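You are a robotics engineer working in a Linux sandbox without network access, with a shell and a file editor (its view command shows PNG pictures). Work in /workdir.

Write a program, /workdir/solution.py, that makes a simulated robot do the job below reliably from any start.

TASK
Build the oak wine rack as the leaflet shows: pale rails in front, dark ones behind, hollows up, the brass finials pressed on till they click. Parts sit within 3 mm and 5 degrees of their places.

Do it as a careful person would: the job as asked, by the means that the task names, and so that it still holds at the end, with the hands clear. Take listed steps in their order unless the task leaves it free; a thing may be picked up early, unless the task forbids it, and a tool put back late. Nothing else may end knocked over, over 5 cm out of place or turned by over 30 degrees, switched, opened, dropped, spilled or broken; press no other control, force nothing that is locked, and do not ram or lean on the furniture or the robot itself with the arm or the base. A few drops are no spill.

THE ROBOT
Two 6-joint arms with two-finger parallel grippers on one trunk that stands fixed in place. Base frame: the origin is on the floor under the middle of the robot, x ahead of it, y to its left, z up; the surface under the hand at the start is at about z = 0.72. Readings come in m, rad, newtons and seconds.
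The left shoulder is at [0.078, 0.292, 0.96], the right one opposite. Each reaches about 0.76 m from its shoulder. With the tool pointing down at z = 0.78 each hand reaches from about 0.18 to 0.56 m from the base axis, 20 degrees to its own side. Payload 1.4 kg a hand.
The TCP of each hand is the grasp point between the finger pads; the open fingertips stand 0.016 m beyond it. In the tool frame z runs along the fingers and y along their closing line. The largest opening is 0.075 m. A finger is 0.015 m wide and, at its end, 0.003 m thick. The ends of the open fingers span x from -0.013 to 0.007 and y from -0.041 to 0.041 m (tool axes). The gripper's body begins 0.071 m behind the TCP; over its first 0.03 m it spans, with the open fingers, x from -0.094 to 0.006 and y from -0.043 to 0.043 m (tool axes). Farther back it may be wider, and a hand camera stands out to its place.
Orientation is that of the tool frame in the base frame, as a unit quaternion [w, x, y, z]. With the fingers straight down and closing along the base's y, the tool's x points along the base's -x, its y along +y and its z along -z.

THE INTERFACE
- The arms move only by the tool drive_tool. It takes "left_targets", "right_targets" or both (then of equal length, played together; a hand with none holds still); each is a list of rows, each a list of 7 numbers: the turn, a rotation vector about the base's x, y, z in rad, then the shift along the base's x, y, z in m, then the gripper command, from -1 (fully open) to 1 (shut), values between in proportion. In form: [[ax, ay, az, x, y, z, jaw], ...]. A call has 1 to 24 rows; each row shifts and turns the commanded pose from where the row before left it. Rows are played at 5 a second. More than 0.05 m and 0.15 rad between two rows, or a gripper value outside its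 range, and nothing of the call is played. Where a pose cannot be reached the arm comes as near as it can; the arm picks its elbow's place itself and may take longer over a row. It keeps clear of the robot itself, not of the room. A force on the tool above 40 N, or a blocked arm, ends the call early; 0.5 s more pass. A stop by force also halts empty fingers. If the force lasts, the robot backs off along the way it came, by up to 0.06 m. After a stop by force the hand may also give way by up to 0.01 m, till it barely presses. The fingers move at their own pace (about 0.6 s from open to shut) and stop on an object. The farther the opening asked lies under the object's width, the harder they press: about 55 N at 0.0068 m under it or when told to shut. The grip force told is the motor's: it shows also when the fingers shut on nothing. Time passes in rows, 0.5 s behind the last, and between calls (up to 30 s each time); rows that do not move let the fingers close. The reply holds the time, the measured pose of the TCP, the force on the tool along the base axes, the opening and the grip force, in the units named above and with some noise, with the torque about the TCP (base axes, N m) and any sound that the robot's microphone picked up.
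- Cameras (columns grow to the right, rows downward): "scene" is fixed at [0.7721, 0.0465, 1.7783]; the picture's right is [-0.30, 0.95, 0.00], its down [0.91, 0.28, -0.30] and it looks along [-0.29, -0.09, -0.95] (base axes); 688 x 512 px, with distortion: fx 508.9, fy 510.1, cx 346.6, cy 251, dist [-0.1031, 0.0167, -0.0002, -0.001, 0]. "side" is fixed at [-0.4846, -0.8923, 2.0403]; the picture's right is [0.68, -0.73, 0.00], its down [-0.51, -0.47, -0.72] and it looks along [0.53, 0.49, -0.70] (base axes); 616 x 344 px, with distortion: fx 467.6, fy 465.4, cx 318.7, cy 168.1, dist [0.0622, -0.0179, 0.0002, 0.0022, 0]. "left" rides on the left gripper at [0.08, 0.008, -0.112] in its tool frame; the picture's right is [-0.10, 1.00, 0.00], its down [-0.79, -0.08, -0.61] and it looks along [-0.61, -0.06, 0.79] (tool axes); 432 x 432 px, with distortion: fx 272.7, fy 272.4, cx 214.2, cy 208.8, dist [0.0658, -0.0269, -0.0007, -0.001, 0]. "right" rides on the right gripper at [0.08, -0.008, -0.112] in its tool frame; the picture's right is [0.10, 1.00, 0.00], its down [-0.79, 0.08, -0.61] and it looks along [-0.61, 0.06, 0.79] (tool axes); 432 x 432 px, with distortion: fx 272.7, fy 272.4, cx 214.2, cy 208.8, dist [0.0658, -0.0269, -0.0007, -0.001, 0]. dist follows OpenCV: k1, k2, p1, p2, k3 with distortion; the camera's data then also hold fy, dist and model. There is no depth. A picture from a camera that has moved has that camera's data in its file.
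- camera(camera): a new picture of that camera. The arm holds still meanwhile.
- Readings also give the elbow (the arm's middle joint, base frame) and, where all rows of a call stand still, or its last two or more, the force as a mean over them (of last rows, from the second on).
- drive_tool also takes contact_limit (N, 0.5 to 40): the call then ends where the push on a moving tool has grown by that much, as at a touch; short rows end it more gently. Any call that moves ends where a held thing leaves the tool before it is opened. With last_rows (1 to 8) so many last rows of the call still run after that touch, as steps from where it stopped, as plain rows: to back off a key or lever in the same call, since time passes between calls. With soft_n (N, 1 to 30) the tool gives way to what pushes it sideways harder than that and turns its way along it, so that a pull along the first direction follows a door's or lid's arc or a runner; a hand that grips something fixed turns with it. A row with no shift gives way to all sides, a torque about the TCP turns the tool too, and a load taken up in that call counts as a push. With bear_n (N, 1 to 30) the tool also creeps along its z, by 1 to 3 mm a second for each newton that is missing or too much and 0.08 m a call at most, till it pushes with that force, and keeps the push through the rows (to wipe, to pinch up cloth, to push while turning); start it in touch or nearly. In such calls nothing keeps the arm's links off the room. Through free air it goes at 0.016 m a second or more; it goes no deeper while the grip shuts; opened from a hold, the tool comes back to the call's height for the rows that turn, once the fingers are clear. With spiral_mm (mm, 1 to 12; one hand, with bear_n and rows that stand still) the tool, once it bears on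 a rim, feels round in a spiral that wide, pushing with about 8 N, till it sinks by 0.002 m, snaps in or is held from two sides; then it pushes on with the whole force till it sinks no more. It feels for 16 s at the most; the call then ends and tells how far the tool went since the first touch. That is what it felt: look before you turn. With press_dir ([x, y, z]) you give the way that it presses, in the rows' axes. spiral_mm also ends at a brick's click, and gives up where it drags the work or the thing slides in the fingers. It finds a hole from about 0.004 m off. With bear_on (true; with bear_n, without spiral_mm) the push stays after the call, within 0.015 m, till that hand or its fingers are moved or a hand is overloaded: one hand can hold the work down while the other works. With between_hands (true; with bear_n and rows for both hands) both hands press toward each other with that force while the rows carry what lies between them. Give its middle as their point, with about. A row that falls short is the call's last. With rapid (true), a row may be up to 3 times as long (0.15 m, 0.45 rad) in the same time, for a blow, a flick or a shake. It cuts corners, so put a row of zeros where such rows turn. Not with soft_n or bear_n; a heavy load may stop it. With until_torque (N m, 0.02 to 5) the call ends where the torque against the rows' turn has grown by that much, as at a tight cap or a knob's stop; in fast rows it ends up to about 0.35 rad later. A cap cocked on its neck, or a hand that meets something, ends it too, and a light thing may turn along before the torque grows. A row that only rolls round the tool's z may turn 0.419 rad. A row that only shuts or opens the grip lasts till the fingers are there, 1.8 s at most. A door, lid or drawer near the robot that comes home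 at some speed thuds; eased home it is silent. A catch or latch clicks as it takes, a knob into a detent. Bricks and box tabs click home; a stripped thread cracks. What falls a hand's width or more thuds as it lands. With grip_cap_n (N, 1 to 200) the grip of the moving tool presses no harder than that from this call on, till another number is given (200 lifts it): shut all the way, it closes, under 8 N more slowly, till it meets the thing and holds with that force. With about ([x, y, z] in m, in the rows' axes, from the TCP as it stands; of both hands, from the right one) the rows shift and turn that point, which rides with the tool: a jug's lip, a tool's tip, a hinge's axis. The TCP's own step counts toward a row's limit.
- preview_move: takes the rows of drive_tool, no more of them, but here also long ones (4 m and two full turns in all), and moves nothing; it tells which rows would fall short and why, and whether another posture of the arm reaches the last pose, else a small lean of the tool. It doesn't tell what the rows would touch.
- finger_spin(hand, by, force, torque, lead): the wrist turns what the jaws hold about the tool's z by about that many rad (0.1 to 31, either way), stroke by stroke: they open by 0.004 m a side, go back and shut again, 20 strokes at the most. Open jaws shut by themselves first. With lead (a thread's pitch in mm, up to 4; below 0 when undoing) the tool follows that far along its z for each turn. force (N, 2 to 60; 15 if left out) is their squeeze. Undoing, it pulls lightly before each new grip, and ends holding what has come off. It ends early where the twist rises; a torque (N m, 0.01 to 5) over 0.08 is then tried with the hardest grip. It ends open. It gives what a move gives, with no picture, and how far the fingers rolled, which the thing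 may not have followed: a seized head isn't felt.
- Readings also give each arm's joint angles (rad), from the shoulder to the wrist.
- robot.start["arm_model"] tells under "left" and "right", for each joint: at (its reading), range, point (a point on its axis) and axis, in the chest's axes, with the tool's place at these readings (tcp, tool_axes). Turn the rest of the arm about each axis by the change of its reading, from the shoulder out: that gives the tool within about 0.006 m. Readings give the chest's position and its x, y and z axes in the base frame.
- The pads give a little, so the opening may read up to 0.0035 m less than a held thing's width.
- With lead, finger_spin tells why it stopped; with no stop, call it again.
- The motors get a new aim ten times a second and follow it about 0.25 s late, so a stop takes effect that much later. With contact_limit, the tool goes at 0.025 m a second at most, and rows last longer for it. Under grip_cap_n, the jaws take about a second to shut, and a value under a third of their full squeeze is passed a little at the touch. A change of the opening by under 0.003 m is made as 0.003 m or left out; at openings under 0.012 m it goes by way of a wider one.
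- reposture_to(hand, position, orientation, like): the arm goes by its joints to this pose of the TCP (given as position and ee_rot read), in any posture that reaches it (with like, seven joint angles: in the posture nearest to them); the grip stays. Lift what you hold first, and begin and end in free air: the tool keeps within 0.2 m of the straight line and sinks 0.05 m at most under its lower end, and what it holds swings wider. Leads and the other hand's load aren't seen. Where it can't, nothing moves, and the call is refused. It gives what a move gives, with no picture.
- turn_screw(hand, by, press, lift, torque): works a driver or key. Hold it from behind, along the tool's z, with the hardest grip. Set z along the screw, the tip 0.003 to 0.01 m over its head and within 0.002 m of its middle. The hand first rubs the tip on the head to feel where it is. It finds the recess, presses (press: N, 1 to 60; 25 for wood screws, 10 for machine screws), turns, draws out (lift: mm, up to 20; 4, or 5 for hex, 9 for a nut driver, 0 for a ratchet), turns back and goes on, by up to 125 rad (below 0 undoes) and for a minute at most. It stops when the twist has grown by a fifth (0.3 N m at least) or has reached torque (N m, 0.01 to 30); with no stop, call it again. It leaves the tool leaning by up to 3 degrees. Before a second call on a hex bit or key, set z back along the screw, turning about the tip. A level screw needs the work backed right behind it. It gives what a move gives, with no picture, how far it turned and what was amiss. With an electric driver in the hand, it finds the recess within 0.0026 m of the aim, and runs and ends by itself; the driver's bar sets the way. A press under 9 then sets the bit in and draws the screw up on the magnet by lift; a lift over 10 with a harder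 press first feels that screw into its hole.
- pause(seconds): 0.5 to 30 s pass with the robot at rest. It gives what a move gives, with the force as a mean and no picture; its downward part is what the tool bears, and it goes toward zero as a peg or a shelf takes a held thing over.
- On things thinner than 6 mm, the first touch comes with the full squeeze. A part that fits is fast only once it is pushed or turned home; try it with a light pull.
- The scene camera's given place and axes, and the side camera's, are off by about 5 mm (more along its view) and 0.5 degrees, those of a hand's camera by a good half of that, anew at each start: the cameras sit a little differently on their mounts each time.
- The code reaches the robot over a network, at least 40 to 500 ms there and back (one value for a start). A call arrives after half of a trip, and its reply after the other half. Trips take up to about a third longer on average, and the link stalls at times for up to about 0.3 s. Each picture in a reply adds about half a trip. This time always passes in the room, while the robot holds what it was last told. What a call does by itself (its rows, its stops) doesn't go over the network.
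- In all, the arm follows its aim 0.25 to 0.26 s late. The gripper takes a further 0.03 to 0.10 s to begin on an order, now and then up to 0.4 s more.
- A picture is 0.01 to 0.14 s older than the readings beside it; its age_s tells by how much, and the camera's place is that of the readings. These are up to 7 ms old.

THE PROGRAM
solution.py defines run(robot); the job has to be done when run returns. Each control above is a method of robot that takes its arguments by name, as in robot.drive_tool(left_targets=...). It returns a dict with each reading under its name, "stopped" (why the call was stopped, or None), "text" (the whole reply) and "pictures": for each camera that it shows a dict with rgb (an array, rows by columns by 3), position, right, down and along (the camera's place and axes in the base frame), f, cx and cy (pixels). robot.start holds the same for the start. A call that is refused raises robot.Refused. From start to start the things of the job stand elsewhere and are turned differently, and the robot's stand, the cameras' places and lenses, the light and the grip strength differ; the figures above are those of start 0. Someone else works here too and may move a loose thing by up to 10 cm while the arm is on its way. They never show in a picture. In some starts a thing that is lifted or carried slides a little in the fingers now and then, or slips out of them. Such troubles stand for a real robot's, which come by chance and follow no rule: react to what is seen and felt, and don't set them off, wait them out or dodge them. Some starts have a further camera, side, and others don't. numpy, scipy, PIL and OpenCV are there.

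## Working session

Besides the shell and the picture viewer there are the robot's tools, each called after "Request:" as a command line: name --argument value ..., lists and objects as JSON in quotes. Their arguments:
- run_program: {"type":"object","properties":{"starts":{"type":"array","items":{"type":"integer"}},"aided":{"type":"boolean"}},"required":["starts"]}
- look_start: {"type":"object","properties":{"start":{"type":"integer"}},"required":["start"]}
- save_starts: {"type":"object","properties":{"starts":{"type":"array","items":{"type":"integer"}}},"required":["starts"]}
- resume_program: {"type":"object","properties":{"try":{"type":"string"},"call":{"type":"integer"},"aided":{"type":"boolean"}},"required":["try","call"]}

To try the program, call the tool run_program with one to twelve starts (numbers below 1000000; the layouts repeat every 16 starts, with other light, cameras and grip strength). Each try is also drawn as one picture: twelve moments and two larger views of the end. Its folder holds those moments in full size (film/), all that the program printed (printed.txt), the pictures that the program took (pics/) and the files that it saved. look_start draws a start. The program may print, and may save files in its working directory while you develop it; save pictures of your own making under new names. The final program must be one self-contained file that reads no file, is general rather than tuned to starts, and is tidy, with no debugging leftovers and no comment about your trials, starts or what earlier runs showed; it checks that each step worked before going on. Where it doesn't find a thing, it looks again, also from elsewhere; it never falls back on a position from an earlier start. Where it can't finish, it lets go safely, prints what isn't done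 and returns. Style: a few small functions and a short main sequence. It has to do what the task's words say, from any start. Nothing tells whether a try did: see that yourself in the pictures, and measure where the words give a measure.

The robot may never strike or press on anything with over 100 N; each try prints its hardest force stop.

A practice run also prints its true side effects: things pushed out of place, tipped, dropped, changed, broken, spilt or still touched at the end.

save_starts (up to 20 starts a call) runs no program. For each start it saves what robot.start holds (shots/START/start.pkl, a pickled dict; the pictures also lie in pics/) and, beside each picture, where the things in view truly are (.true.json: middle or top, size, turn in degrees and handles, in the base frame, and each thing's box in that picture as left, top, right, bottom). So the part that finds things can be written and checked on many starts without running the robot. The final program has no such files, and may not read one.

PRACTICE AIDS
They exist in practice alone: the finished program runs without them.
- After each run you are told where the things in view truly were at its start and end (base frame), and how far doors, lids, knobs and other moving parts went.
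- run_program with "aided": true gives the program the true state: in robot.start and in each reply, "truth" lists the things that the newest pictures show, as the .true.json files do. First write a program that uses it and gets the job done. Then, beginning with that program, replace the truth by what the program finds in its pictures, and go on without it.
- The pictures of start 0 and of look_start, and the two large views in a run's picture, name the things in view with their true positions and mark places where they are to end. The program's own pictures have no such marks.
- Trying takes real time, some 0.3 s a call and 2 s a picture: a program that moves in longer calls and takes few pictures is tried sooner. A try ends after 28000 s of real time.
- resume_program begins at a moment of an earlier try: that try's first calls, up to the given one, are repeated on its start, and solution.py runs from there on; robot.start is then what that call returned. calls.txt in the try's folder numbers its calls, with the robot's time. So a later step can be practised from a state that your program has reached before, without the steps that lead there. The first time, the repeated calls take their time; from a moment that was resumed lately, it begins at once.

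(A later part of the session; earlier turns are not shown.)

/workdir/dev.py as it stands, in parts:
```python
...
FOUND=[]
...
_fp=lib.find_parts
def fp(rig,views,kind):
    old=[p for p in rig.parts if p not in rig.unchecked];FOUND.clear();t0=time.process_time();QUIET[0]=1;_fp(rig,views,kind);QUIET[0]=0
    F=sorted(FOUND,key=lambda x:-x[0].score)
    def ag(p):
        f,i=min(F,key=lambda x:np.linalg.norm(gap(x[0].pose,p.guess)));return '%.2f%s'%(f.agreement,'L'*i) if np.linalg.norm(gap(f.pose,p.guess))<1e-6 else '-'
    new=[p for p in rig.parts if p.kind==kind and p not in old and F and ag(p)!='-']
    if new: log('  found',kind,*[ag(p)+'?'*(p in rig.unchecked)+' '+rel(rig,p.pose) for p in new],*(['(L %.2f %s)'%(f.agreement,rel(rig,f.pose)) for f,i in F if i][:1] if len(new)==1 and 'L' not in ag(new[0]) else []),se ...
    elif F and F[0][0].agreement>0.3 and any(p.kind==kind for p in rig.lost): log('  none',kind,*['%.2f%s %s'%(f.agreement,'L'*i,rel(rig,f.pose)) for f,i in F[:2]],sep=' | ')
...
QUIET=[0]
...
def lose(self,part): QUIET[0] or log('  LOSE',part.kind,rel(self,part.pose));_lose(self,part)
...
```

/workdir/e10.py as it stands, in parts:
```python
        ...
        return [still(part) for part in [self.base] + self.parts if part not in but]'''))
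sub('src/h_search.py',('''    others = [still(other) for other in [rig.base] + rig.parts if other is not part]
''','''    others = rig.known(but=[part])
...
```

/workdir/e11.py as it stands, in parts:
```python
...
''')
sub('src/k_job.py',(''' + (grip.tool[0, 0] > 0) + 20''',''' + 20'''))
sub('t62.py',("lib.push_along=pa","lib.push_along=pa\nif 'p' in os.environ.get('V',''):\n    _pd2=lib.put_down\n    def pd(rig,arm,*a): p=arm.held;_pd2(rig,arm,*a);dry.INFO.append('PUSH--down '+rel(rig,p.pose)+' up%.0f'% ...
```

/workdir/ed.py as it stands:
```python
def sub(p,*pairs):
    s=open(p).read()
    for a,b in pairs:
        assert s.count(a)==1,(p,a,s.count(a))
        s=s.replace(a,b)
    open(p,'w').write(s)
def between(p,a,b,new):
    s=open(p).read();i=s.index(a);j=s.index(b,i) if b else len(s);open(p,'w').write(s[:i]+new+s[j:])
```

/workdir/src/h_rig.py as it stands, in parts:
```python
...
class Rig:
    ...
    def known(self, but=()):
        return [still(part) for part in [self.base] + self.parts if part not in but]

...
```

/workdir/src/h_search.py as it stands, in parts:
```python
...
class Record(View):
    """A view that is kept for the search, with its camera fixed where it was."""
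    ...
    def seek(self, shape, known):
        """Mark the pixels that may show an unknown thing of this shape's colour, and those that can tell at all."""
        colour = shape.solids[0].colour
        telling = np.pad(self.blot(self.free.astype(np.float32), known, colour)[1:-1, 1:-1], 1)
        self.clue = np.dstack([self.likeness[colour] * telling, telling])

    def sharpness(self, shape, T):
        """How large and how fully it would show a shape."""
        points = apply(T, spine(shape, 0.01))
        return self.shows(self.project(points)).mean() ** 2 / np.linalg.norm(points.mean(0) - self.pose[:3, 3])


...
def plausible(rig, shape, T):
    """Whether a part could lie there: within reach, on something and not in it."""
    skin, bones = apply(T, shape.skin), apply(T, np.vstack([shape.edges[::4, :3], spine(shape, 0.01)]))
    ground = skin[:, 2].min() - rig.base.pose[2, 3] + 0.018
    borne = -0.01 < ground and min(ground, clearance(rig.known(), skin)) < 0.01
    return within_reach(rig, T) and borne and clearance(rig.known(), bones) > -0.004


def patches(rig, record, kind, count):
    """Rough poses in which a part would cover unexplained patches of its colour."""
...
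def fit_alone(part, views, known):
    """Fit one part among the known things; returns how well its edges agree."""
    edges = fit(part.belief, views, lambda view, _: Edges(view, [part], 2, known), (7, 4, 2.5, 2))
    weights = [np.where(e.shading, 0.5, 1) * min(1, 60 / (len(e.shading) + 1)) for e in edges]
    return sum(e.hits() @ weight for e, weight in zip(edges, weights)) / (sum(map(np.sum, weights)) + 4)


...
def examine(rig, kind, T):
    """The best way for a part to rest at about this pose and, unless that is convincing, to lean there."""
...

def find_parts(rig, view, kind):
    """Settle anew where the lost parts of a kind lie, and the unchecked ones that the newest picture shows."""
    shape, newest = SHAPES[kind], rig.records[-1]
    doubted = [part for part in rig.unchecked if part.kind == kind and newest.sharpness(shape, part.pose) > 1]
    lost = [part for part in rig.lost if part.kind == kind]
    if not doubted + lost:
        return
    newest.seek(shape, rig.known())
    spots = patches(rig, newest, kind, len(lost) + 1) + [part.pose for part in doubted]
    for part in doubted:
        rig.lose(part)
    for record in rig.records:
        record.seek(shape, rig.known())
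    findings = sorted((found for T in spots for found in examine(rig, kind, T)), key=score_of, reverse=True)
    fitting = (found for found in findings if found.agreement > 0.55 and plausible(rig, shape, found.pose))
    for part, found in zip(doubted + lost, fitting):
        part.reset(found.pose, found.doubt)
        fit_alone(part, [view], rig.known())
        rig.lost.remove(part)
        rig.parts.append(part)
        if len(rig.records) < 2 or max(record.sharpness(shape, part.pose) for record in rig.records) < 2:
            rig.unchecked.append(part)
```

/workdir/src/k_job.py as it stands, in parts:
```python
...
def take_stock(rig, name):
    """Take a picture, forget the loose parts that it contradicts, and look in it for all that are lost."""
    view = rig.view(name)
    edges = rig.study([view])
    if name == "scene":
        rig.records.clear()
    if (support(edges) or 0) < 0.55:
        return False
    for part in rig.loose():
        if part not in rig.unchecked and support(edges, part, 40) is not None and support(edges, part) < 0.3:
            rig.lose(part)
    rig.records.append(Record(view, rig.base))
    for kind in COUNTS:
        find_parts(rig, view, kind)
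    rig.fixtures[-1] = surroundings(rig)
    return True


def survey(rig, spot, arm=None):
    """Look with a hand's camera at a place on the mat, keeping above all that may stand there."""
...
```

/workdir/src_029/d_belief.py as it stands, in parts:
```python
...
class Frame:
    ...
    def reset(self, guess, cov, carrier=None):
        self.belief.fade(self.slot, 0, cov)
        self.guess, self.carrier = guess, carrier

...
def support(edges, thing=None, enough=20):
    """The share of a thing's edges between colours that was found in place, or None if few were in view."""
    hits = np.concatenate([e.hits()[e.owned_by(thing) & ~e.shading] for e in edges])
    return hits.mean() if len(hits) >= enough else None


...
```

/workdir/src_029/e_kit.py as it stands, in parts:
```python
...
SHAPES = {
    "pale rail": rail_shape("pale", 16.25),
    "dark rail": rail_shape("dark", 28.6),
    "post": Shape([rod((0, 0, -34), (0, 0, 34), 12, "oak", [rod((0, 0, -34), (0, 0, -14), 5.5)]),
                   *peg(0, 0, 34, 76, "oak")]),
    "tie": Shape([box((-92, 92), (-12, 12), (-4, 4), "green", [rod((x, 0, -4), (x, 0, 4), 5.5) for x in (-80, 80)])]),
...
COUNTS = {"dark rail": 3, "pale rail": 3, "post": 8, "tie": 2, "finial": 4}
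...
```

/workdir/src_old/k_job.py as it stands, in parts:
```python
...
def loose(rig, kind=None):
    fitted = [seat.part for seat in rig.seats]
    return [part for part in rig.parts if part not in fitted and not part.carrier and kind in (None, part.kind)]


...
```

```bash
cd /workdir && ls -d runs/031_* && cat dev.py && for d in runs/031_start318 runs/031_start312; do echo == $d; grep -v '^ ' $d/log.txt | head -60 | cut -c1-170; done
```

```text
runs/031_start309
runs/031_start311
runs/031_start312
runs/031_start315
runs/031_start317
runs/031_start318
import sys;sys.path.insert(0,'/workdir')
import lib
from lib import *
import os,re
LOG=None
def log(*a,**k):
    global LOG
    if LOG is None: LOG=open('log.txt','w')
    print(*a,file=LOG,flush=True,**k)
NPIC=[0]
def dump(E,tag=''):
    NPIC[0]+=1;os.makedirs('o',exist_ok=True)
    cv2.imwrite('o/%03d_%s.jpg'%(NPIC[0],tag),tile([draw(e,1.5 if e.view.rgb.shape[1]<500 else 1.27) for e in E],len(E)),[cv2.IMWRITE_JPEG_QUALITY,88])
def tool_at(p,pitch=0,yaw=0): return pose(p,turn(Z*yaw*DEG)@turn(-Y*pitch*DEG)@DOWN)

class Spy:
    def __init__(s,r): s.n=0;s.r=r;s.start=r.start;s.Refused=r.Refused;s.truth=r.start.get('truth')
    def __getattr__(s,n):
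        def f(**k):
            try: o=getattr(s.r,n)(**k);s.n+=1
            except s.Refused as e: log('   REFUSED',n,e);raise
            if o.get('truth'): s.truth=o['truth']
            for kk in o:
                if 'out of reach' in kk: log('   SHORT',kk,o[kk],'call',s.n)
            if o.get('stopped'): log('   STOP',n,o['stopped'],'call',s.n)
            if o.get('heard'): log('   HEARD',n,o['heard'],'call',s.n,'F',o.get('left_contact_force'),o.get('right_contact_force'))
            for l in o.get('text','').split('\n'):
                if n!='camera' and not re.match(r'(clock|left|right|chest|truth|stop|heard)',l) and l.strip(): log('   TEXT',l[:300])
            return o
        return f
START=[int((re.findall(r'start(\d+)',os.getcwd()) or [0])[0])]
def true_off(rig,part):
    t=getattr(rig.robot,'truth',None)
    if not t or part.kind=='finial': return ''
    c=apply(inv(rig.base.pose)@part.pose,part.shape.bounds.mean(0))+origin(START[0]);x=min(t,key=lambda x:np.linalg.norm(x['centre']-c));d=(c-x['centre'])*1e3
    return 'est-true %s tilt %s'%(d,x.get('tilt')) if np.linalg.norm(d)<30 else ''
_study=Rig.study
def study(self,views,watched=()):
    names=[next((a.side for a in self.arms if a.camera is v.camera),'scene') for v in views]
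    before=[w.pose for w in watched];ab=[a.pose for a in self.arms];t0=time.time()
    if SNAP[0]: snap(self,'s/%03d.pkl'%(NPIC[0]+1),views=views,watched=watched,truth=getattr(self.robot,'truth',None))
    E=_study(self,views,watched);dump(E,'_'.join(names))
    log(' look#%d'%NPIC[0],names,[None if support([e]) is None else float(round(support([e]),2)) for e in E],*['%s d%s'%(a.side[0],gap(a.pose,b)*1e3) for a,b in zip(self.arms,ab) if a.side in names],
        *['| %s %s d%s %s'%(w.kind,None if support(E,w) is None else round(support(E,w),2),gap(w.pose,b)*1e3,true_off(self,w)) for w,b in zip(watched,before)])
    return E
SNAP=[True]
Rig.study=study
_step=Rig.step
STEPS=[]
def step(self,arm,change,**k):
    q,l=arm.q.copy(),arm.aim-arm.q;_step(self,arm,change,**k);log('   step want',change*1e3,'got',(arm.q-q)*1e3,'lead',(arm.aim-arm.q)*1e3,'F',self.reply[arm.side+'_contact_force'])
Rig.step=step
_settle=Rig.settle
def settle(self,arm,errors,tol):
    e=errors()[0];r=_settle(self,arm,errors,tol);log('  settle',e*1e3,'->',errors()[0]*1e3);return r
Rig.settle=settle
_slide=Rig.slide
def slide(self,arm,goal,*a,**k):
    d=gap(goal,arm.pose);_slide(self,arm,goal,*a,**k);log('  slide',d[:3]*1e3,'left',gap(goal,arm.pose)*1e3,'F',self.reply[arm.side+'_contact_force'],'w %.1f'%(arm.opening*1e3))
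Rig.slide=slide
_travel=Rig.travel
def travel(self,arm,goal,*a,**k):
    t0=time.process_time();_travel(self,arm,goal,*a,**k);log('  travel',arm.side,'left',(goal-arm.q)*1e3,'cpu %.1f'%(time.process_time()-t0),'clock',self.reply['clock'])
Rig.travel=travel
def desc(h):
    T=h.grip.tool;return '%s p%s z%s y%s c%.2f s%d'%(h.arm.side[0],(T[:3,3]*1e3).round().astype(int),T[:3,2].round(1),T[:3,1].round(1),h.cost,h.short*1e3)

def snap(rig,path,**extra):
    os.makedirs(os.path.dirname(path) or '.',exist_ok=True)
    keep,rig.records=rig.records,[]
    names={id(v):k for k,v in {**SHAPES,'BASE':BASE,'STAND':STAND,'robot':rig.robot,'reply':rig.reply}.items()}
    for v in extra.get('views',()): names[id(v.features)]='features'
    class P(pickle.Pickler):
        def persistent_id(s,o): return names.get(id(o))
    with open(path,'wb') as f: P(f).dump(dict(rig=rig,call=getattr(rig.robot,'n',0),**extra))
    rig.records=keep
def unsnap(path,robot=None):
    class U(pickle.Unpickler):
        def persistent_load(s,k): return {**SHAPES,'BASE':BASE,'STAND':STAND,'robot':robot,'reply':robot and robot.start,'features':None}[k]
    d=U(open(path,'rb')).load()
    d['rig'].unchecked=list(d['rig'].unchecked);d['rig'].records=[]
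    for v in d.get('views',()): v.features=v.rgb.astype(np.float32)@TO_FEATURES.T
    return d

_drive=Rig.drive
DRIVES=[]
def drive(self,arm,aims,*a,**k):
    q,aim=arm.q.copy(),arm.aim.copy()
    try: _drive(self,arm,aims,*a,**k)
    finally:
        with open('drives.pkl','ab') as f: pickle.dump(dict(side=arm.side,q0=q,aim0=aim,aims=np.array(aims),q=arm.q.copy(),aim=arm.aim.copy(),who=sys._getframe(2).f_code.co_name+'/'+sys._getframe(3).f_code.co_name+'/'+sys._getframe(4).f_code.co_name,held=arm.held and arm.held.kind,F=self.reply[arm.side+'_contact_force'],T=self.reply[arm.side+'_ft_torque'],n=self.robot.n),f)
Rig.drive=drive

def wrap(name,before=None,after=None):
    f=getattr(lib,name)
    def g(*a,**k):
        if before: before(*a,**k)
        r=f(*a,**k)
        if after: after(r,*a,**k)
        return r
    setattr(lib,name,g);globals()[name]=g
def rel(rig,T): return '%s tilt%.0f yaw%.0f'%((apply(inv(rig.base.pose),T[:3,3])*1e3).round().astype(int),np.arccos(np.clip(T[2,2],-1,1))/DEG,np.arctan2(T[1,0],T[0,0])/DEG)
_ex=lib.examine
FOUND=[]
def ex(rig,kind,T):
    r=_ex(rig,kind,T);FOUND.extend((f,i) for i,f in enumerate(r));return r
lib.examine=ex
_fp=lib.find_parts
def fp(rig,views,kind):
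    old=[p for p in rig.parts if p not in rig.unchecked];FOUND.clear();t0=time.process_time();QUIET[0]=1;_fp(rig,views,kind);QUIET[0]=0
    F=sorted(FOUND,key=lambda x:-x[0].score)
    def ag(p):
        f,i=min(F,key=lambda x:np.linalg.norm(gap(x[0].pose,p.guess)));return '%.2f%s'%(f.agreement,'L'*i) if np.linalg.norm(gap(f.pose,p.guess))<1e-6 else '-'
    new=[p for p in rig.parts if p.kind==kind and p not in old and F and ag(p)!='-']
    if new: log('  found',kind,*[ag(p)+'?'*(p in rig.unchecked)+' '+rel(rig,p.pose) for p in new],*(['(L %.2f %s)'%(f.agreement,rel(rig,f.pose)) for f,i in F if i][:1] if len(new)==1 and 'L' not in ag(new[0]) else []),sep=' | ')
    elif F and F[0][0].agreement>0.3 and any(p.kind==kind for p in rig.lost): log('  none',kind,*['%.2f%s %s'%(f.agreement,'L'*i,rel(rig,f.pose)) for f,i in F[:2]],sep=' | ')
lib.find_parts=fp
QUIET=[0]
_lose=Rig.lose
def lose(self,part): QUIET[0] or log('  LOSE',part.kind,rel(self,part.pose));_lose(self,part)
Rig.lose=lose
def at_seat(rig,seat):
    i=rig.seats.index(seat);log('== seat',i,seat.kind,seat.pegs,'call',rig.robot.n,'clock',rig.reply['clock'],time.strftime('%H:%M:%S'));snap(rig,'call%d.pkl'%rig.robot.n)
wrap('work_on',at_seat)
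wrap('pick',lambda rig,part,hold:log('- pick',rel(rig,part.pose),desc(hold)))
wrap('place',lambda rig,seat,hold:(log('- place',desc(hold),'call',rig.robot.n),snap(rig,'call%d.pkl'%rig.robot.n)))
wrap('hand_over',lambda rig,giver,m:(log('- hand_over',desc(m.take),rel(rig,giver.links(m.q)[6,0]@giver.held.local),'call',rig.robot.n),snap(rig,'call%d.pkl'%rig.robot.n)))
wrap('put_down',lambda rig,arm,*a:log('- put_down'))
wrap('recover',lambda rig,seat,t:(log('- RECOVER',sys.exc_info()[1],'call',rig.robot.n),snap(rig,'call%d.pkl'%rig.robot.n)))
wrap('survey',lambda rig,spot,arm=None:log('- survey',arm and arm.side,np.round(spot,2)))
wrap('press',lambda rig,part,*a:log('- press',part.kind,a,'call',rig.robot.n),lambda r,rig,*a:log('  pressed',rig.snapped))
wrap('drive_home',lambda rig,seat:log('  heights',(seat.depth-sunk(rig,seat.part,seat))*1e3,'astray %.1f'%(astray(rig,seat.part,seat)*1e3)))
wrap('leave',lambda rig:(log('- leave call',rig.robot.n,'clock',rig.reply['clock'],time.strftime('%H:%M:%S')),snap(rig,'call%d.pkl'%rig.robot.n)))
def guarded(robot):
    try: lib.run(Spy(robot))
    except (Exception,SystemExit):
        import traceback;log(traceback.format_exc());print('CRASH')
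LIMIT=[7]
def _count(rig,seat,t):
    LIMIT[0]-=1
    if LIMIT[0]<0: raise SystemExit
wrap('recover',None,lambda r,*a:_count(*a))

DROP=dict(p=0,first=0,rng=np.random.default_rng(START[0]+1000),row=None,seat=0)
_follow=Rig.follow
def follow(self,arm,path,speed,opening=None):
    DROP['row']=None;seat=next((i for i,s in enumerate(self.seats) if not s.done),0)
    if arm.held and speed>0.09 and seat>=DROP['first'] and DROP['rng'].uniform()<DROP['p']*(0.3 if DROP['seat']==seat+1 else 1):
        rows=paced([arm.q,*path],speed);DROP.update(row=int(DROP['rng'].uniform(0,0.85)*len(rows)),width=arm.grip.width,seat=seat+1)
        log('- DROP',arm.held.kind,'row',DROP['row'],'of',len(rows),rel(self,arm.links(rows[DROP['row']])[6,0]@arm.held.local))
    try: _follow(self,arm,path,speed,opening)
    finally: DROP['row']=None
Rig.follow=follow
def dropping(s,**k):
    f=s.__getattr__('drive_tool');key=next(x for x in k if x.endswith('targets'));r=DROP['row']
    if r is None: return f(**k)
    if r>=len(k[key]): DROP['row']-=len(k[key]);return f(**k)
    rows=[list(x) for x in k[key][:r+3]]
    for x in rows[r:]: x[6]=1-(DROP['width']+0.02)/0.0375
    f(**{key:rows});f(**{key:[[0]*6+[rows[-1][6]]]*3});o=dict(f(**{key:[[0]*6+[1.0]]*4}));o['stopped']='let fall';DROP['row']=None
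    return o
Spy.drive_tool=dropping
def odd(rig):
    O=origin(START[0]);N=np.array([T[:3,3]+(Z*0.021 if k=='post' else 0) for k,T in nominal(O)]+[apply(s.part.pose,s.part.shape.bounds.mean(0))-rig.base.pose[:3,3]+O for s in rig.seats if s.part])
    for t in getattr(rig.robot,'truth',None) or ():
        if np.linalg.norm(N-t['centre'],axis=1).min()>0.008: log('  ODD',t['name'],((t['centre']-O)*1e3).round(),{k:v for k,v in t.items() if k in('tilt','turn','yaw')})
wrap('search',None,lambda r,rig:(odd(rig),log('  lost',[p.kind for p in rig.lost])))
wrap('push_down',lambda rig,arm,p,f:log('  push',f,'q',arm.q,'tool z',arm.pose[:3,2],'lead',-f*arm.jacobian(p)[2]/STIFFNESS),lambda r,rig,arm,p,f:log('  pushed',rig.snapped,'w %.1f'%(arm.opening*1e3),'tcp-p',(arm.pose[:3,3]-p)*1e3))
wrap('adopt_rival',None,lambda r,rig,v,part:r and log('  ADOPT',rel(rig,part.pose),true_off(rig,part)))
== runs/031_start318
- survey left [-0.05  0.05  0.  ]
- survey left [-0.15  0.27  0.  ]
- survey left [0.   0.27 0.  ]
- survey right [-0.05 -0.05  0.  ]
- survey right [-0.15 -0.27  0.  ]
- survey right [ 0.   -0.27  0.  ]
- BUNCHED
== seat 0 dark rail [0, 1] call 34 clock 103.7 22:36:40
- survey None [-0.02 -0.23  0.01]
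- survey None [-0.02  0.23  0.01]
- pick [ -17 -229   12] tilt0 yaw177 r p[0 0 9] z[-0.6  0.  -0.8] y[-0. -1. -0.] c0.43 s0
- RECOVER stopped in row 4 (right hand): the force on the tool passed its limit at 40 N (the readings are from after the stop); the commanded pose is now the measured one
- survey None [-0.02 -0.25  0.01]
- survey None [-0.02  0.26  0.01]
== seat 0 dark rail [0, 1] call 58 clock 169.9 22:38:12
- pick [ -20 -292   12] tilt0 yaw0 r p[90  0  9] z[-0.1  0.  -1. ] y[-0. -1. -0.] c0.56 s0
- place r p[93  0  8] z[-0.1  0.  -1. ] y[ 0. -1. -0.] c0.48 s10 call 72
== seat 1 pale rail [2, 3] call 105 clock 253.5 22:40:28
- pick [-20 292  12] tilt0 yaw0 l p[113   0  13] z[ 0.  0. -1.] y[-0. -1. -0.] c0.09 s0
- place l p[114   0  13] z[-0. -0. -1.] y[ 0. -1.  0.] c0.11 s0 call 117
- RECOVER the part has slipped out of the fingers call 119
- survey None [-0.01  0.31  0.01]
== seat 1 pale rail [2, 3] call 125 clock 294.6 22:41:16
- pick [-11 306  12] tilt90 yaw178 l p[-113   13    0] z[-0.1 -1.   0. ] y[0. 0. 1.] c0.63 s0
- hand_over r p[0 0 9] z[ 0.  0. -1.] y[0. 1. 0.] c0.36 s0 [-47 -69 179] tilt49 yaw21 call 135
- place r p[0 0 8] z[-0.  0. -1.] y[0. 1. 0.] c0.46 s10 call 156
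== seat 2 post [0] call 179 clock 405.7 22:44:16
- pick [ 80 352  35] tilt0 yaw0 l p[ 0  0 22] z[-0.1  0.  -1. ] y[-0. -1. -0.] c0.01 s0
- place l p[ 1  0 21] z[-0.1 -0.  -1. ] y[-0. -1.  0.] c0.01 s0 call 190
- SLIDE post row 5
- RECOVER the post has slid down in the fingers call 195
== seat 2 post [0] call 200 clock 464.7 22:45:51
- place l p[-4  0 73] z[-0.1  0.  -1. ] y[-0. -1. -0.] c1.00 s0 call 200
- RECOVER out of reach call 206
== seat 2 post [0] call 213 clock 518.5 22:47:05
- place l p[ 3  0 72] z[-0.3  0.  -1. ] y[-0. -1. -0.] c0.03 s0 call 213
== seat 3 post [1] call 238 clock 561.6 22:48:17
- survey None [-0.03  0.18  0.01]
- survey None [-0.03  0.21  0.01]
- pick [  80 -352   34] tilt0 yaw-0 r p[ 0  0 22] z[-0.3  0.  -1. ] y[-0. -1. -0.] c0.01 s0
- place r p[-1  0 22] z[-0.3 -0.  -1. ] y[-0. -1.  0.] c0.01 s0 call 254
== seat 4 post [2] call 277 clock 645.1 22:50:20
- pick [-44 352  34] tilt0 yaw46 l p[ 0  0 22] z[ 0.3  0.  -1. ] y[0. 1. 0.] c0.01 s0
- place l p[ 0  0 23] z[ 0.3 -0.  -1. ] y[ 0.  1. -0.] c0.00 s0 call 291
- SLIDE post row 5
- RECOVER the post has slid down in the fingers call 296
== seat 4 post [2] call 302 clock 707.6 22:51:58
- place l p[-9  0 72] z[ 0.4 -0.  -0.9] y[ 0.  1. -0.] c0.04 s0 call 302
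== seat 5 post [3] call 321 clock 744.6 22:53:04
- survey None [-0.03  0.16  0.01]
- pick [-106 -352   34] tilt0 yaw0 r p[ 0  0 22] z[-0.1  0.  -1. ] y[-0. -1. -0.] c0.01 s0
- place r p[ 2  0 21] z[-0.1 -0.  -1. ] y[-0. -1.  0.] c0.01 s0 call 336
== seat 6 dark rail [0, 1] call 360 clock 820.8 22:54:54
- PUSH [ -17 -253   12] tilt0 yaw177 -> [ -81 -249   12] tilt0 yaw177 r p[137   0  15] z[ 0.3  0.  -1. ] y[0. 1. 0.] c-1.93 s0
- RECOVER the dark rail does not lie as it seemed to call 366
== seat 6 dark rail [0, 1] call 370 clock 851.7 22:55:29
- PUSH [ -17 -253   12] tilt180 yaw177 -> [ -82 -249   12] tilt180 yaw177 r p[137   0 -14] z[0.5 0.  0.9] y[-0. -1. -0.] c-1.91 s0
- RECOVER a dark rail had to be pushed clear call 381
- survey None [-0.05 -0.25  0.01]
== seat 6 dark rail [0, 1] call 387 clock 893.5 22:56:27
== runs/031_start312
- survey left [-0.05  0.05  0.  ]
- survey left [-0.15  0.27  0.  ]
- survey left [0.   0.27 0.  ]
- survey right [-0.05 -0.05  0.  ]
- survey right [-0.15 -0.27  0.  ]
- survey right [ 0.   -0.27  0.  ]
- BUNCHED
== seat 0 dark rail [0, 1] call 35 clock 114.9 22:36:51
- survey None [0.08 0.35 0.04]
- survey None [ 0.08 -0.35  0.04]
- survey None [-0.11 -0.35  0.04]
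- survey None [-0.02  0.23  0.01]
- pick [ -18 -230   12] tilt0 yaw2 r p[90  0  9] z[ 0.  0. -1.] y[-0. -1. -0.] c0.37 s0
- RECOVER the hand does not get round the dark rail call 52
- survey None [-0.02  0.25  0.01]
- survey None [-0.03 -0.24  0.  ]
== seat 0 dark rail [0, 1] call 63 clock 201.9 22:39:11
- pick [ -20 -292   12] tilt0 yaw-0 r p[113   0  13] z[ 0.4  0.  -0.9] y[0. 1. 0.] c0.15 s0
- hand_over l p[-90  -4   4] z[ 0.8  0.4 -0.4] y[0.  0.7 0.7] c1.30 s0 [-65 -51  99] tilt12 yaw-80 call 73
- place l p[-89  -4   4] z[ 0.8  0.4 -0.4] y[-0.   0.7  0.7] c0.75 s30 call 90
- press dark rail ([np.float64(-0.08799999999920002), 0, np.float64(0.012)], np.float64(0.020484835164108005), (8,)) call 136
== seat 0 dark rail [0, 1] call 147 clock 347.5 22:42:40
== seat 1 pale rail [2, 3] call 147 clock 347.5 22:42:40
- pick [-20 292  12] tilt0 yaw-0 l p[113   0  13] z[ 0.5  0.  -0.9] y[0. 1. 0.] c0.18 s0
- hand_over r p[90  0  9] z[-0.7  0.  -0.7] y[0. 1. 0.] c0.91 s0 [-145   39  224] tilt16 yaw-7 call 159
- place r p[90  0  7] z[-0.7  0.  -0.7] y[0. 1. 0.] c0.53 s10 call 176
== seat 2 post [0] call 203 clock 484.6 22:46:10
- pick [ 18 351  34] tilt0 yaw-0 l p[ 0  0 22] z[-0.7  0.  -0.7] y[-0. -1. -0.] c0.12 s0
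- place l p[ 1  0 20] z[-0.7  0.  -0.7] y[-0. -1. -0.] c0.01 s0 call 215
- SLIDE post row 5
- RECOVER the post has slid down in the fingers call 220
== seat 2 post [0] call 227 clock 549.1 22:47:50
- place l p[ 1  0 76] z[-0.7  0.  -0.7] y[-0. -1. -0.] c0.21 s0 call 227
- RECOVER the post does not lie as it seemed to call 232
== seat 2 post [0] call 238 clock 590.6 22:48:51
- place l p[-5  2 69] z[-0.8 -0.  -0.6] y[-0. -1.  0.] c0.06 s0 call 238
== seat 3 post [1] call 258 clock 626.6 22:49:51
- survey None [-0.02  0.2   0.01]
- survey None [-0.02  0.24  0.01]
- pick [  80 -352   34] tilt0 yaw-1 r p[ 0  0 22] z[ 0.5  0.  -0.9] y[0. 1. 0.] c0.05 s0
- place r p[ 1  0 23] z[ 0.5 -0.  -0.9] y[-0.  1. -0.] c0.01 s0 call 276
== seat 4 post [2] call 298 clock 703.7 22:51:50
- pick [-107  352   34] tilt0 yaw0 r p[ 0  0 22] z[-0.8  0.  -0.6] y[-0. -1. -0.] c0.00 s0
- place r p[ 0  0 21] z[-0.8 -0.  -0.6] y[ 0. -1.  0.] c0.01 s0 call 310
== seat 5 post [3] call 333 clock 765.3 22:53:43
- pick [-106 -352   34] tilt0 yaw-0 r p[ 0  0 22] z[-0.5  0.  -0.9] y[-0. -1. -0.] c0.01 s0
- place r p[-1  0 21] z[-0.5 -0.  -0.9] y[ 0. -1.  0.] c0.00 s0 call 347
== seat 6 dark rail [0, 1] call 367 clock 825.4 22:55:16
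- PUSH [ -19 -254   12] tilt0 yaw2 -> [ -84 -257   12] tilt0 yaw2 r p[137   0  14] z[ 0.5  0.  -0.9] y[0. 1. 0.] c-1.88 s0
- RECOVER a dark rail had to be pushed clear call 378
- survey None [-0.06 -0.26  0.01]
== seat 6 dark rail [0, 1] call 384 clock 866.5 22:56:13
- pick [ -19 -231   12] tilt0 yaw2 r p[-113    0   13] z[-0.4  0.  -0.9] y[-0. -1. -0.] c0.12 s0
- hand_over l p[90  0  9] z[-1.   0.  -0.1] y[-0. -1. -0.] c0.98 s0 [-76 -62 227] tilt13 yaw127 call 397
- place l p[90  0  5] z[-1.   0.  -0.1] y[-0. -1. -0.] c0.53 s0 call 415
== seat 7 pale rail [2, 3] call 444 clock 974.5 22:59:16
- pick [-19 242  12] tilt0 yaw176 l p[90  0  9] z[ 0.4  0.  -0.9] y[0. 1. 0.] c3.84 s0
- hand_over r p[90  0  9] z[-0.8  0.  -0.6] y[0. 1. 0.] c0.56 s0 [-29  75 343] tilt74 yaw60 call 456
- place r p[90  0  6] z[-0.8 -0.  -0.6] y[-0.  1. -0.] c0.12 s0 call 474
== seat 8 post [0] call 496 clock 1085.8 23:02:37
```

```bash
cd /workdir && grep -n "" runs/031_start318/log.txt | awk -F: '$0 ~ /== seat 6/ {f=1} f' | grep -v "step want\|  slide\|settle\|travel" | head -70 | cut -c1-200
```

```text
408:== seat 6 dark rail [0, 1] call 360 clock 820.8 22:54:54
409: look#91 ['scene'] [0.87]
412: look#92 ['scene'] [0.88]
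413:  ODD pale neck rail [-32. 162.  12.] {'yaw': -7.0, 'tilt': 0}
414:  ODD pale neck rail [-35. 195.  12.] {'yaw': -7.0, 'tilt': 0}
415:  ODD dark bottle rail [ -17. -253.   12.] {'yaw': -3.0, 'tilt': 0}
416:  ODD side tie [-164.   97.   13.] {'yaw': 5.0, 'tilt': 0}
417:  lost []
418:- PUSH [ -17 -253   12] tilt0 yaw177 -> [ -81 -249   12] tilt0 yaw177 r p[137   0  15] z[ 0.3  0.  -1. ] y[0. 1. 0.] c-1.93 s0
420: look#93 ['right'] [0.92] r d[ 0.82 -0.16 -0.62  0.32 -2.37 -0.92] | dark rail 0.81 d[-0.02 -0.02 -0.   -0.16  0.04  0.57] est-true [ 0.41 -0.06  0.03] tilt 0
421:  ADOPT [ -16 -253   12] tilt180 yaw177 est-true [ 1.01 -0.1   0.  ] tilt 0
422:- RECOVER the dark rail does not lie as it seemed to call 366
424: look#94 ['scene'] [0.87]
425:  ODD pale neck rail [-32. 162.  12.] {'yaw': -7.0, 'tilt': 0}
426:  ODD pale neck rail [-35. 195.  12.] {'yaw': -7.0, 'tilt': 0}
427:  ODD dark bottle rail [ -17. -253.   12.] {'yaw': -3.0, 'tilt': 0}
428:  ODD side tie [-164.   97.   13.] {'yaw': 5.0, 'tilt': 0}
429:  lost []
430:== seat 6 dark rail [0, 1] call 370 clock 851.7 22:55:29
431: look#95 ['scene'] [0.87]
432: look#96 ['scene'] [0.87]
433:  ODD pale neck rail [-32. 162.  12.] {'yaw': -7.0, 'tilt': 0}
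434:  ODD pale neck rail [-35. 195.  12.] {'yaw': -7.0, 'tilt': 0}
435:  ODD dark bottle rail [ -17. -253.   12.] {'yaw': -3.0, 'tilt': 0}
436:  ODD side tie [-164.   97.   13.] {'yaw': 5.0, 'tilt': 0}
437:  lost []
438:- PUSH [ -17 -253   12] tilt180 yaw177 -> [ -82 -249   12] tilt180 yaw177 r p[137   0 -14] z[0.5 0.  0.9] y[-0. -1. -0.] c-1.91 s0
440: look#97 ['right'] [0.99] r d[ 0.62  2.69 -0.12  2.   -2.51  5.39] | dark rail 0.96 d[ 0.13 -0.21  0.15  0.06 -1.33  0.81] est-true [ 0.49 -0.03  0.12] tilt 0
449:- RECOVER a dark rail had to be pushed clear call 381
450:  LOSE dark rail [ -81 -249   12] tilt180 yaw177
452: look#98 ['scene'] [0.85]
453:  found | dark rail | 0.86? [ -51 -252   12] tilt0 yaw177
454:- survey None [-0.05 -0.25  0.01]
456: look#99 ['right'] [0.88] r d[-0.2  -0.09 -0.11  1.36  0.99 -1.89]
457:  found | dark rail | 0.89 [ -51 -251   12] tilt0 yaw177 | (L 0.21 [-132 -222  120] tilt100 yaw121)
458:  ODD pale neck rail [-32. 162.  12.] {'yaw': -7.0, 'tilt': 0}
459:  ODD pale neck rail [-35. 195.  12.] {'yaw': -7.0, 'tilt': 0}
460:  ODD dark bottle rail [ -51. -252.   12.] {'yaw': -3.0, 'tilt': 0}
461:  ODD side tie [-164.   97.   13.] {'yaw': 5.0, 'tilt': 0}
462:  lost []
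463:== seat 6 dark rail [0, 1] call 387 clock 893.5 22:56:27
464: look#100 ['scene'] [0.87]
465:- pick [ -17 -229   12] tilt0 yaw177 r p[-113    0   13] z[-0.4  0.  -0.9] y[-0. -1. -0.] c0.23 s0
467: look#101 ['right'] [0.92] r d[ 1.18 -0.21  0.22  0.   -4.21  0.49] | dark rail 1.0 d[-0.28 -0.23 -0.   -0.04  0.05  2.51] est-true [ 0.05 -0.38 -0.  ] tilt 0
469: look#102 ['right'] [0.95] r d[ 0.02 -0.24 -0.03 -0.57 -0.21 -0.16] | dark rail 0.99 d[ 0.13  0.26 -0.   -0.    0.02 -2.13] est-true [ 0.18 -0.12 -0.  ] tilt 0
473: look#103 ['right'] [0.95] r d[-0.45 -0.24 -0.9  -0.4   1.96 -1.16] | dark rail 1.0 d[ 0.06 -0.05 -0.4   0.59  1.42 -1.11] est-true [ 0.47  0.34 -0.57] tilt 0
474:- hand_over l p[90  0  9] z[-0.8  0.  -0.6] y[-0. -1. -0.] c0.55 s0 [ 18  94 149] tilt17 yaw131 call 397
477: look#104 ['left', 'right'] [0.85, 0.94] l d[ 0.61  0.89  0.39  0.9  -1.31  3.47] r d[-1.1  -0.46 -0.24 -2.77  2.72  1.19] | dark rail 0.95 d[-1.21 -0.46 -0.72 -3.86 -2.85  0.5 ] est-true [-0.01 -
479: look#105 ['left', 'right'] [0.81, 0.95] l d[-0.   -0.41  0.55 -1.36 -1.12 -1.7 ] r d[-0.08  0.12  0.23  0.44 -0.36  0.09] | dark rail 0.96 d[-0.03  0.1   0.11  1.31 -1.29  0.36] est-true [-0.12  
484: look#106 ['left', 'right'] [0.87, 0.96] l d[-0.18 -0.22 -0.18 -0.44  1.2  -0.15] r d[-0.4   0.35 -0.15  0.79  0.95  0.35] | dark rail 0.94 d[ 0.01 -0.37 -0.81  0.76  2.39 -0.36] est-true [ 0.5  -
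486:- place l p[89  0  9] z[-0.8 -0.  -0.6] y[ 0. -1.  0.] c0.10 s0 call 415
489: look#107 ['left', 'right', 'scene'] [0.83, 0.84, 0.88] l d[-0.2  -0.59 -0.93  0.25  2.83 -1.01] r d[ 0.11 -0.57  1.46 -0.51 -1.57 -0.53] | dark rail 0.72 d[ -0.37   1.33  -4.09 103.6   -3.3   -3.
491: look#108 ['left', 'right'] [0.88, 0.93] l d[-0.31  0.15  0.63  1.4   1.6   0.86] r d[-0.    0.16  0.13 -0.38  0.38  0.59] | dark rail 0.9 d[ -0.24  -0.04  -2.8  -22.24   2.49   1.48] est-true [-0
496: look#109 ['left', 'right'] [0.88, 0.92] l d[ 0.19  0.43 -0.91  3.48  0.07  0.88] r d[-0.03 -0.01 -0.09 -0.37  0.49 -0.17] | dark rail 0.9 d[ 0.27  0.17 -1.31  4.12 -0.53  1.41] est-true [-0.28  0
504: look#110 ['left', 'right'] [0.89, 0.93] l d[-0.71 -0.84  0.07 -2.32  1.75 -2.46] r d[-0.    0.07 -0.08 -0.11  0.35  0.29] | dark rail 0.94 d[-0.91 -0.84  0.32 -2.84  2.36 -2.51] est-true [0.4 0.4
507: look#111 ['left', 'right'] [0.87, 0.92] l d[ 0.79  0.5  -0.12  2.9  -2.89  1.38] r d[0.03 0.06 0.04 0.06 0.04 0.13] | dark rail 0.9 d[ 0.93  0.52 -0.45  3.38 -3.04  1.53] est-true [-0.63  0.39  0
512: look#112 ['left', 'right'] [0.89, 0.92] l d[-0.09 -0.49  0.89 -3.49  0.33 -1.32] r d[-0.01  0.06  0.05 -0.2   0.1   0.04] | dark rail 0.9 d[-0.24 -0.37  1.13 -4.78 -0.22 -1.78] est-true [-0.17  0
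514: look#113 ['left', 'right'] [0.9, 0.91] l d[ 0.15  0.42 -0.38 -0.85  1.05  1.28] r d[ 0.04  0.02 -0.08  0.08  0.17  0.1 ] | dark rail 0.89 d[-0.18  0.05  0.29  2.01 -2.73  0.71] est-true [0.59 0.6
515:  heights [0.06 0.5 ] astray 0.2
516:== seat 7 pale rail [2, 3] call 448 clock 1011.3 22:59:47
517: look#114 ['scene'] [0.88]
519:- pick [-32 162  12] tilt0 yaw173 l p[-90   0  13] z[ 0.1  0.  -1. ] y[0. 1. 0.] c0.99 s0
521: look#115 ['left'] [0.8] l d[ 0.38  0.56  0.16  1.01 -1.52  0.43] | pale rail 0.91 d[-0.08  0.08 -0.01  0.06 -0.02  0.06] est-true [0.   0.49 0.05] tilt 0
523: look#116 ['left'] [0.77] l d[-0.2  -0.39  0.18 -1.01  0.56 -0.52] | pale rail 0.94 d[ 0.01  0.01  0.    0.11 -0.04  0.39] est-true [0.02 0.5  0.05] tilt 0
527: look#117 ['left'] [0.71] l d[ 0.13  0.15 -0.15  0.82 -0.14 -0.98] | pale rail 0.66 d[ 0.37  0.2  -0.1  -0.44 -1.97  0.54] est-true [ 0.45 -0.53 -0.33] tilt 0
528:- place l p[-93   0  12] z[ 0.1  0.  -1. ] y[0. 1. 0.] c0.05 s0 call 460
531: look#118 ['left', 'right', 'scene'] [0.84, 0.9, 0.9] l d[-0.28  0.21 -0.19 -0.04  0.69 -0.35] r d[ 0.48 -0.19  0.02 -4.65 -0.34 -2.44] | pale rail 0.82 d[-0.47  1.31 -4.9  57.23  6.17 -1.21] est-
533: look#119 ['left', 'right'] [0.85, 0.92] l d[-0.41 -0.12 -0.33 -0.03  1.02 -1.74] r d[ 0.02  0.02  0.07 -0.68 -0.52  0.29] | pale rail 0.81 d[-0.61  0.04 -0.26  0.31  2.27 -1.69] est-true [-0.95  
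545: look#120 ['left', 'right'] [0.86, 0.91] l d[ 0.67  0.59  0.33  1.14 -3.01  0.75] r d[-0.1   0.04  0.12 -0.19  0.07  0.15] | pale rail 0.8 d[ 0.77  0.61  0.17  2.06 -3.51  0.6 ] est-true [-0.35  0
549: look#121 ['left', 'right'] [0.86, 0.9] l d[-0.43  0.05 -0.28  0.6   1.08 -0.37] r d[ 0.   -0.02  0.06 -0.19 -0.02 -0.01] | pale rail 0.77 d[-0.48  0.05 -0.38  0.51  0.66 -0.12] est-true [-0.38  0
```

```bash
cd /workdir && cat > /tmp/p.py <<'E'
import sys;sys.path.insert(0,'/workdir')
from ed import *
between('src/h_search.py','def find_parts(rig, view, kind):',None,'''def find_parts(rig, view, kind, doubted):
    """Settle anew where the lost and the doubted parts of a kind lie; each find may clear up its neighbour."""
    shape, newest, lost = SHAPES[kind], rig.records[-1], [part for part in rig.lost if part.kind == kind]
    if not doubted + lost:
        return
    newest.seek(shape, rig.known())
    spots = patches(rig, newest, kind, len(lost) + 1) + [part.pose for part in doubted]
    for part in doubted:
        rig.lose(part)
    for record in rig.records:
        record.seek(shape, rig.known())
    findings = sorted((found for T in spots for found in examine(rig, kind, T)), key=score_of, reverse=True)
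    fitting = (found for found in findings if found.agreement > 0.55 and plausible(rig, shape, found.pose))
    for part, found in zip(doubted + lost, fitting):
        part.reset(found.pose, found.doubt)
        fit_alone(part, [view], rig.known())
        rig.lost.remove(part)
        rig.parts.append(part)
        if len(rig.records) < 2 or max(record.sharpness(shape, part.pose) for record in rig.records) < 2:
            rig.unchecked.append(part)
    if (doubted + lost)[0] in rig.parts:
        find_parts(rig, view, kind, [])
''')
sub('src/k_job.py',
("""    for part in rig.loose():
        if part not in rig.unchecked and support(edges, part, 40) is not None and support(edges, part) < 0.3:
            rig.lose(part)
    rig.records.append(Record(view, rig.base))
    for kind in COUNTS:
        find_parts(rig, view, kind)
""","""    for part in rig.loose():
        if part not in rig.unchecked and (share := support(edges, part, 40)) is not None:
            if share < 0.3:
                rig.lose(part)
            elif share < 0.5 and name == "scene":
                rig.unchecked.append(part)
    rig.records.append(Record(view, rig.base))
    shown = [part for part in rig.unchecked if rig.records[-1].sharpness(part.shape, part.pose) > 1]
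    for kind in COUNTS:
        find_parts(rig, view, kind, [part for part in shown if part.kind == kind])
"""))
sub('dev.py',("""def fp(rig,views,kind):
    old=[p for p in rig.parts if p not in rig.unchecked];FOUND.clear();t0=time.process_time();QUIET[0]=1;_fp(rig,views,kind);QUIET[0]=0
""","""def fp(rig,views,kind,doubted):
    if QUIET[0]: return _fp(rig,views,kind,doubted)
    old=[p for p in rig.parts if p not in rig.unchecked];FOUND.clear();t0=time.process_time();QUIET[0]=1;_fp(rig,views,kind,doubted);QUIET[0]=0
"""))
E
python3 /tmp/p.py && grep -n "find_parts" *.py | grep -v solution | cut -c1-120; (time python3 t62.py 0 1 2 3 4 5 6 7 > /tmp/a.txt 2>&1 &  python3 t62.py 8 9 10 11 12 13 14 15 > /tmp/b.txt 2>&1; wait) 2>&1 | tail -3; cat /tmp/a.txt /tmp/b.txt | cut -c1-260
```

```text
dev.py:108:_fp=lib.find_parts
dev.py:118:lib.find_parts=fp
e5.py:2:between('src/h_search.py','def lies_otherwise','def find_parts','''def look_alikes(rig, part):
e7.py:2:between('src/h_search.py','def look_alikes','def find_parts','''def look_alikes(rig, part):
e8.py:2:between('src/h_search.py','''    leads = [0.08''','def find_parts','''    scores = np.array([fit_alone(trial, re
t20.py:16:        t0=time.time();find_parts(rig,[v],k)
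real	1m50.621s
user	1m49.788s
sys	0m0.132s
244
ok   | 0 L14 seat7 [ -9 175] yaw15 [-22 197] yaw15 | G r p[25  0  8 | PUTDOWN | PUSH l p[135   0  15] z[ 0.4  0.  -0.9] y[0. 1. 0.] c-2.05 s0 [ -9 175] yaw15->[-72 158] yaw15 | G l p[90  0  9 | P c0.05 s0 J3  | 19s
ok   | 1 L7 seat6 [   4 -173] yaw-11 [  -3 -197] yaw-11 | PUSH r p[137 -15   6] z[ 0.   0.9 -0.4] y[1. 0. 0.] c-0.05 s0 [  -3 -197] yaw-11->[  46 -206] yaw-11 | G r p[90  6  0 | G l p[ 0 -4  4 | P c0.29 s0 J3  | 10s
ok   | 2 L13 seat1 [ -9 213] yaw-1 [-19 239] yaw-1 [-10 263] yaw-1 | PUSH l p[137   0  14] z[ 0.5  0.  -0.9] y[0. 1. 0.] c-2.01 s0 [ -9 213] yaw-1->[-74 214] yaw-1 | G l p[-90   0  | P c0.18 s0 J3  | 13s
ok   | 3 L12 seat0 [ -13 -261] yaw-3 [ -19 -285] yaw-3 [ -16 -311] yaw-3 | PUSH r p[135   0  15] z[ 0.4  0.  -0.9] y[0. 1. 0.] c-1.91 s0 [ -19 -285] yaw-3->[ -84 -281] yaw-3 | G r p[90  0  9 | G l p[90  0  9 | P c0.42 s0 J3  | 18s
ok   | 4 L11 seat7 [-31 295] yaw6 [-21 324] yaw6 | PUSH l p[133   4  15] z[ 0.  -0.3 -1. ] y[-1. -0. -0.] c-1.08 s0 [-31 295] yaw6->[ 34 302] yaw6 | G l p[90  0  9 | PUTDOWN | G l p[0 0 9] z | P c0.13 s0 J3  | 13s
ok   | 5 L10 seat7 [  0 228] yaw4 [-15 252] yaw4 | PUSH l p[137   0  14] z[ 0.5  0.  -0.9] y[0. 1. 0.] c-1.79 s0 [  0 228] yaw4->[-65 224] yaw4 | G l p[90  0  9 | G r p[90  0  9 | P c0.11 s0 J3  | 14s
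ok   | 6 L7 seat6 [ -19 -206] yaw-1 [ -16 -230] yaw-1 | PUSH r p[135   0  15] z[ 0.4  0.  -0.9] y[0. 1. 0.] c-1.26 s0 [ -16 -230] yaw-1->[ -51 -229] yaw-1 | G r p[-113     | G l p[90  0  9 | P c0.27 s0 J3  | 12s
ok   | 7 L15 seat6 [  -7 -266] yaw-8 [   2 -292] yaw-8 | PUSH r p[135  15   0] z[ 0.4 -0.9  0. ] y[-0. -0. -1.] c-0.99 s0 [  -7 -266] yaw-8->[ -42 -261] yaw-8 | G r p[-113   1 | G l p[90  0  9 | P c0.10 s0 J3  | 10s
244
ok   | 8 L11 seat1 [-17 199] yaw-3 [  7 223] yaw-3 [  7 246] yaw-3 | G l p[113   0  | P c0.80 s30 J3 | 10s
ok   | 9 L6 seat7 [-21 241] yaw6 [-29 265] yaw6 | PUSH l p[141   0  16] z[ 0.  0. -1.] y[-0. -1. -0.] c-0.97 s0 [-21 241] yaw6->[ 44 248] yaw6 | G l p[90  0  9 | P c0.06 s0 J3  | 7s
ok   | 10 L12 seat7 [-33 274] yaw2 [-27 299] yaw2 | PUSH l p[137   0  15] z[ 0.3  0.  -1. ] y[0. 1. 0.] c-1.70 s0 [-33 274] yaw2->[-98 272] yaw2 | G l p[-113     | P c0.15 s0 J3  | 8s
ok   | 11 L2 seat0 [ -22 -240] yaw-4 [ -22 -266] yaw-4 [ -13 -289] yaw-4 | PUSH r p[141 -16   0] z[0. 1. 0.] y[-0. -0. -1.] c-0.89 s0 [ -22 -240] yaw-4->[  43 -245] yaw-4 | G r p[-113     | G l p[ 0 -4  4 | P c0.91 s30 J3 | 16s
ok   | 12 L9 seat1 [  9 180] yaw6 [-14 201] yaw6 [ -8 228] yaw6 | G l p[113   0  | P c0.15 s0 J3  | 10s
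ok   | 13 L14 seat7 [  3 272] yaw1 [ -6 297] yaw1 | PUSH l p[135   0  15] z[ 0.4  0.  -0.9] y[0. 1. 0.] c-1.78 s0 [  3 272] yaw1->[-62 271] yaw1 | G l p[90  0  9 | P c0.05 s0 J3  | 7s
ok   | 14 L2 seat7 [-28 256] yaw-25 [-11 277] yaw-25 | G l p[-113     | G r p[90  0  9 | P c0.08 s0 J3  | 6s
ok   | 15 L14 seat6 [  -5 -202] yaw-8 [  -6 -229] yaw-8 | PUSH r p[133   4  15] z[ 0.  -0.3 -1. ] y[-1. -0. -0.] c-0.31 s0 [  -6 -229] yaw-8->[  44 -236] yaw-8 | G r p[90  0  9 | G l p[90  0  9 | P c0.11 s0 J3  | 11s
```

```bash
cd /workdir && rm -rf runs/031_*/s runs/031_*/pics && cp exp_bunch.py solution.py
```

```text
(no output)
```

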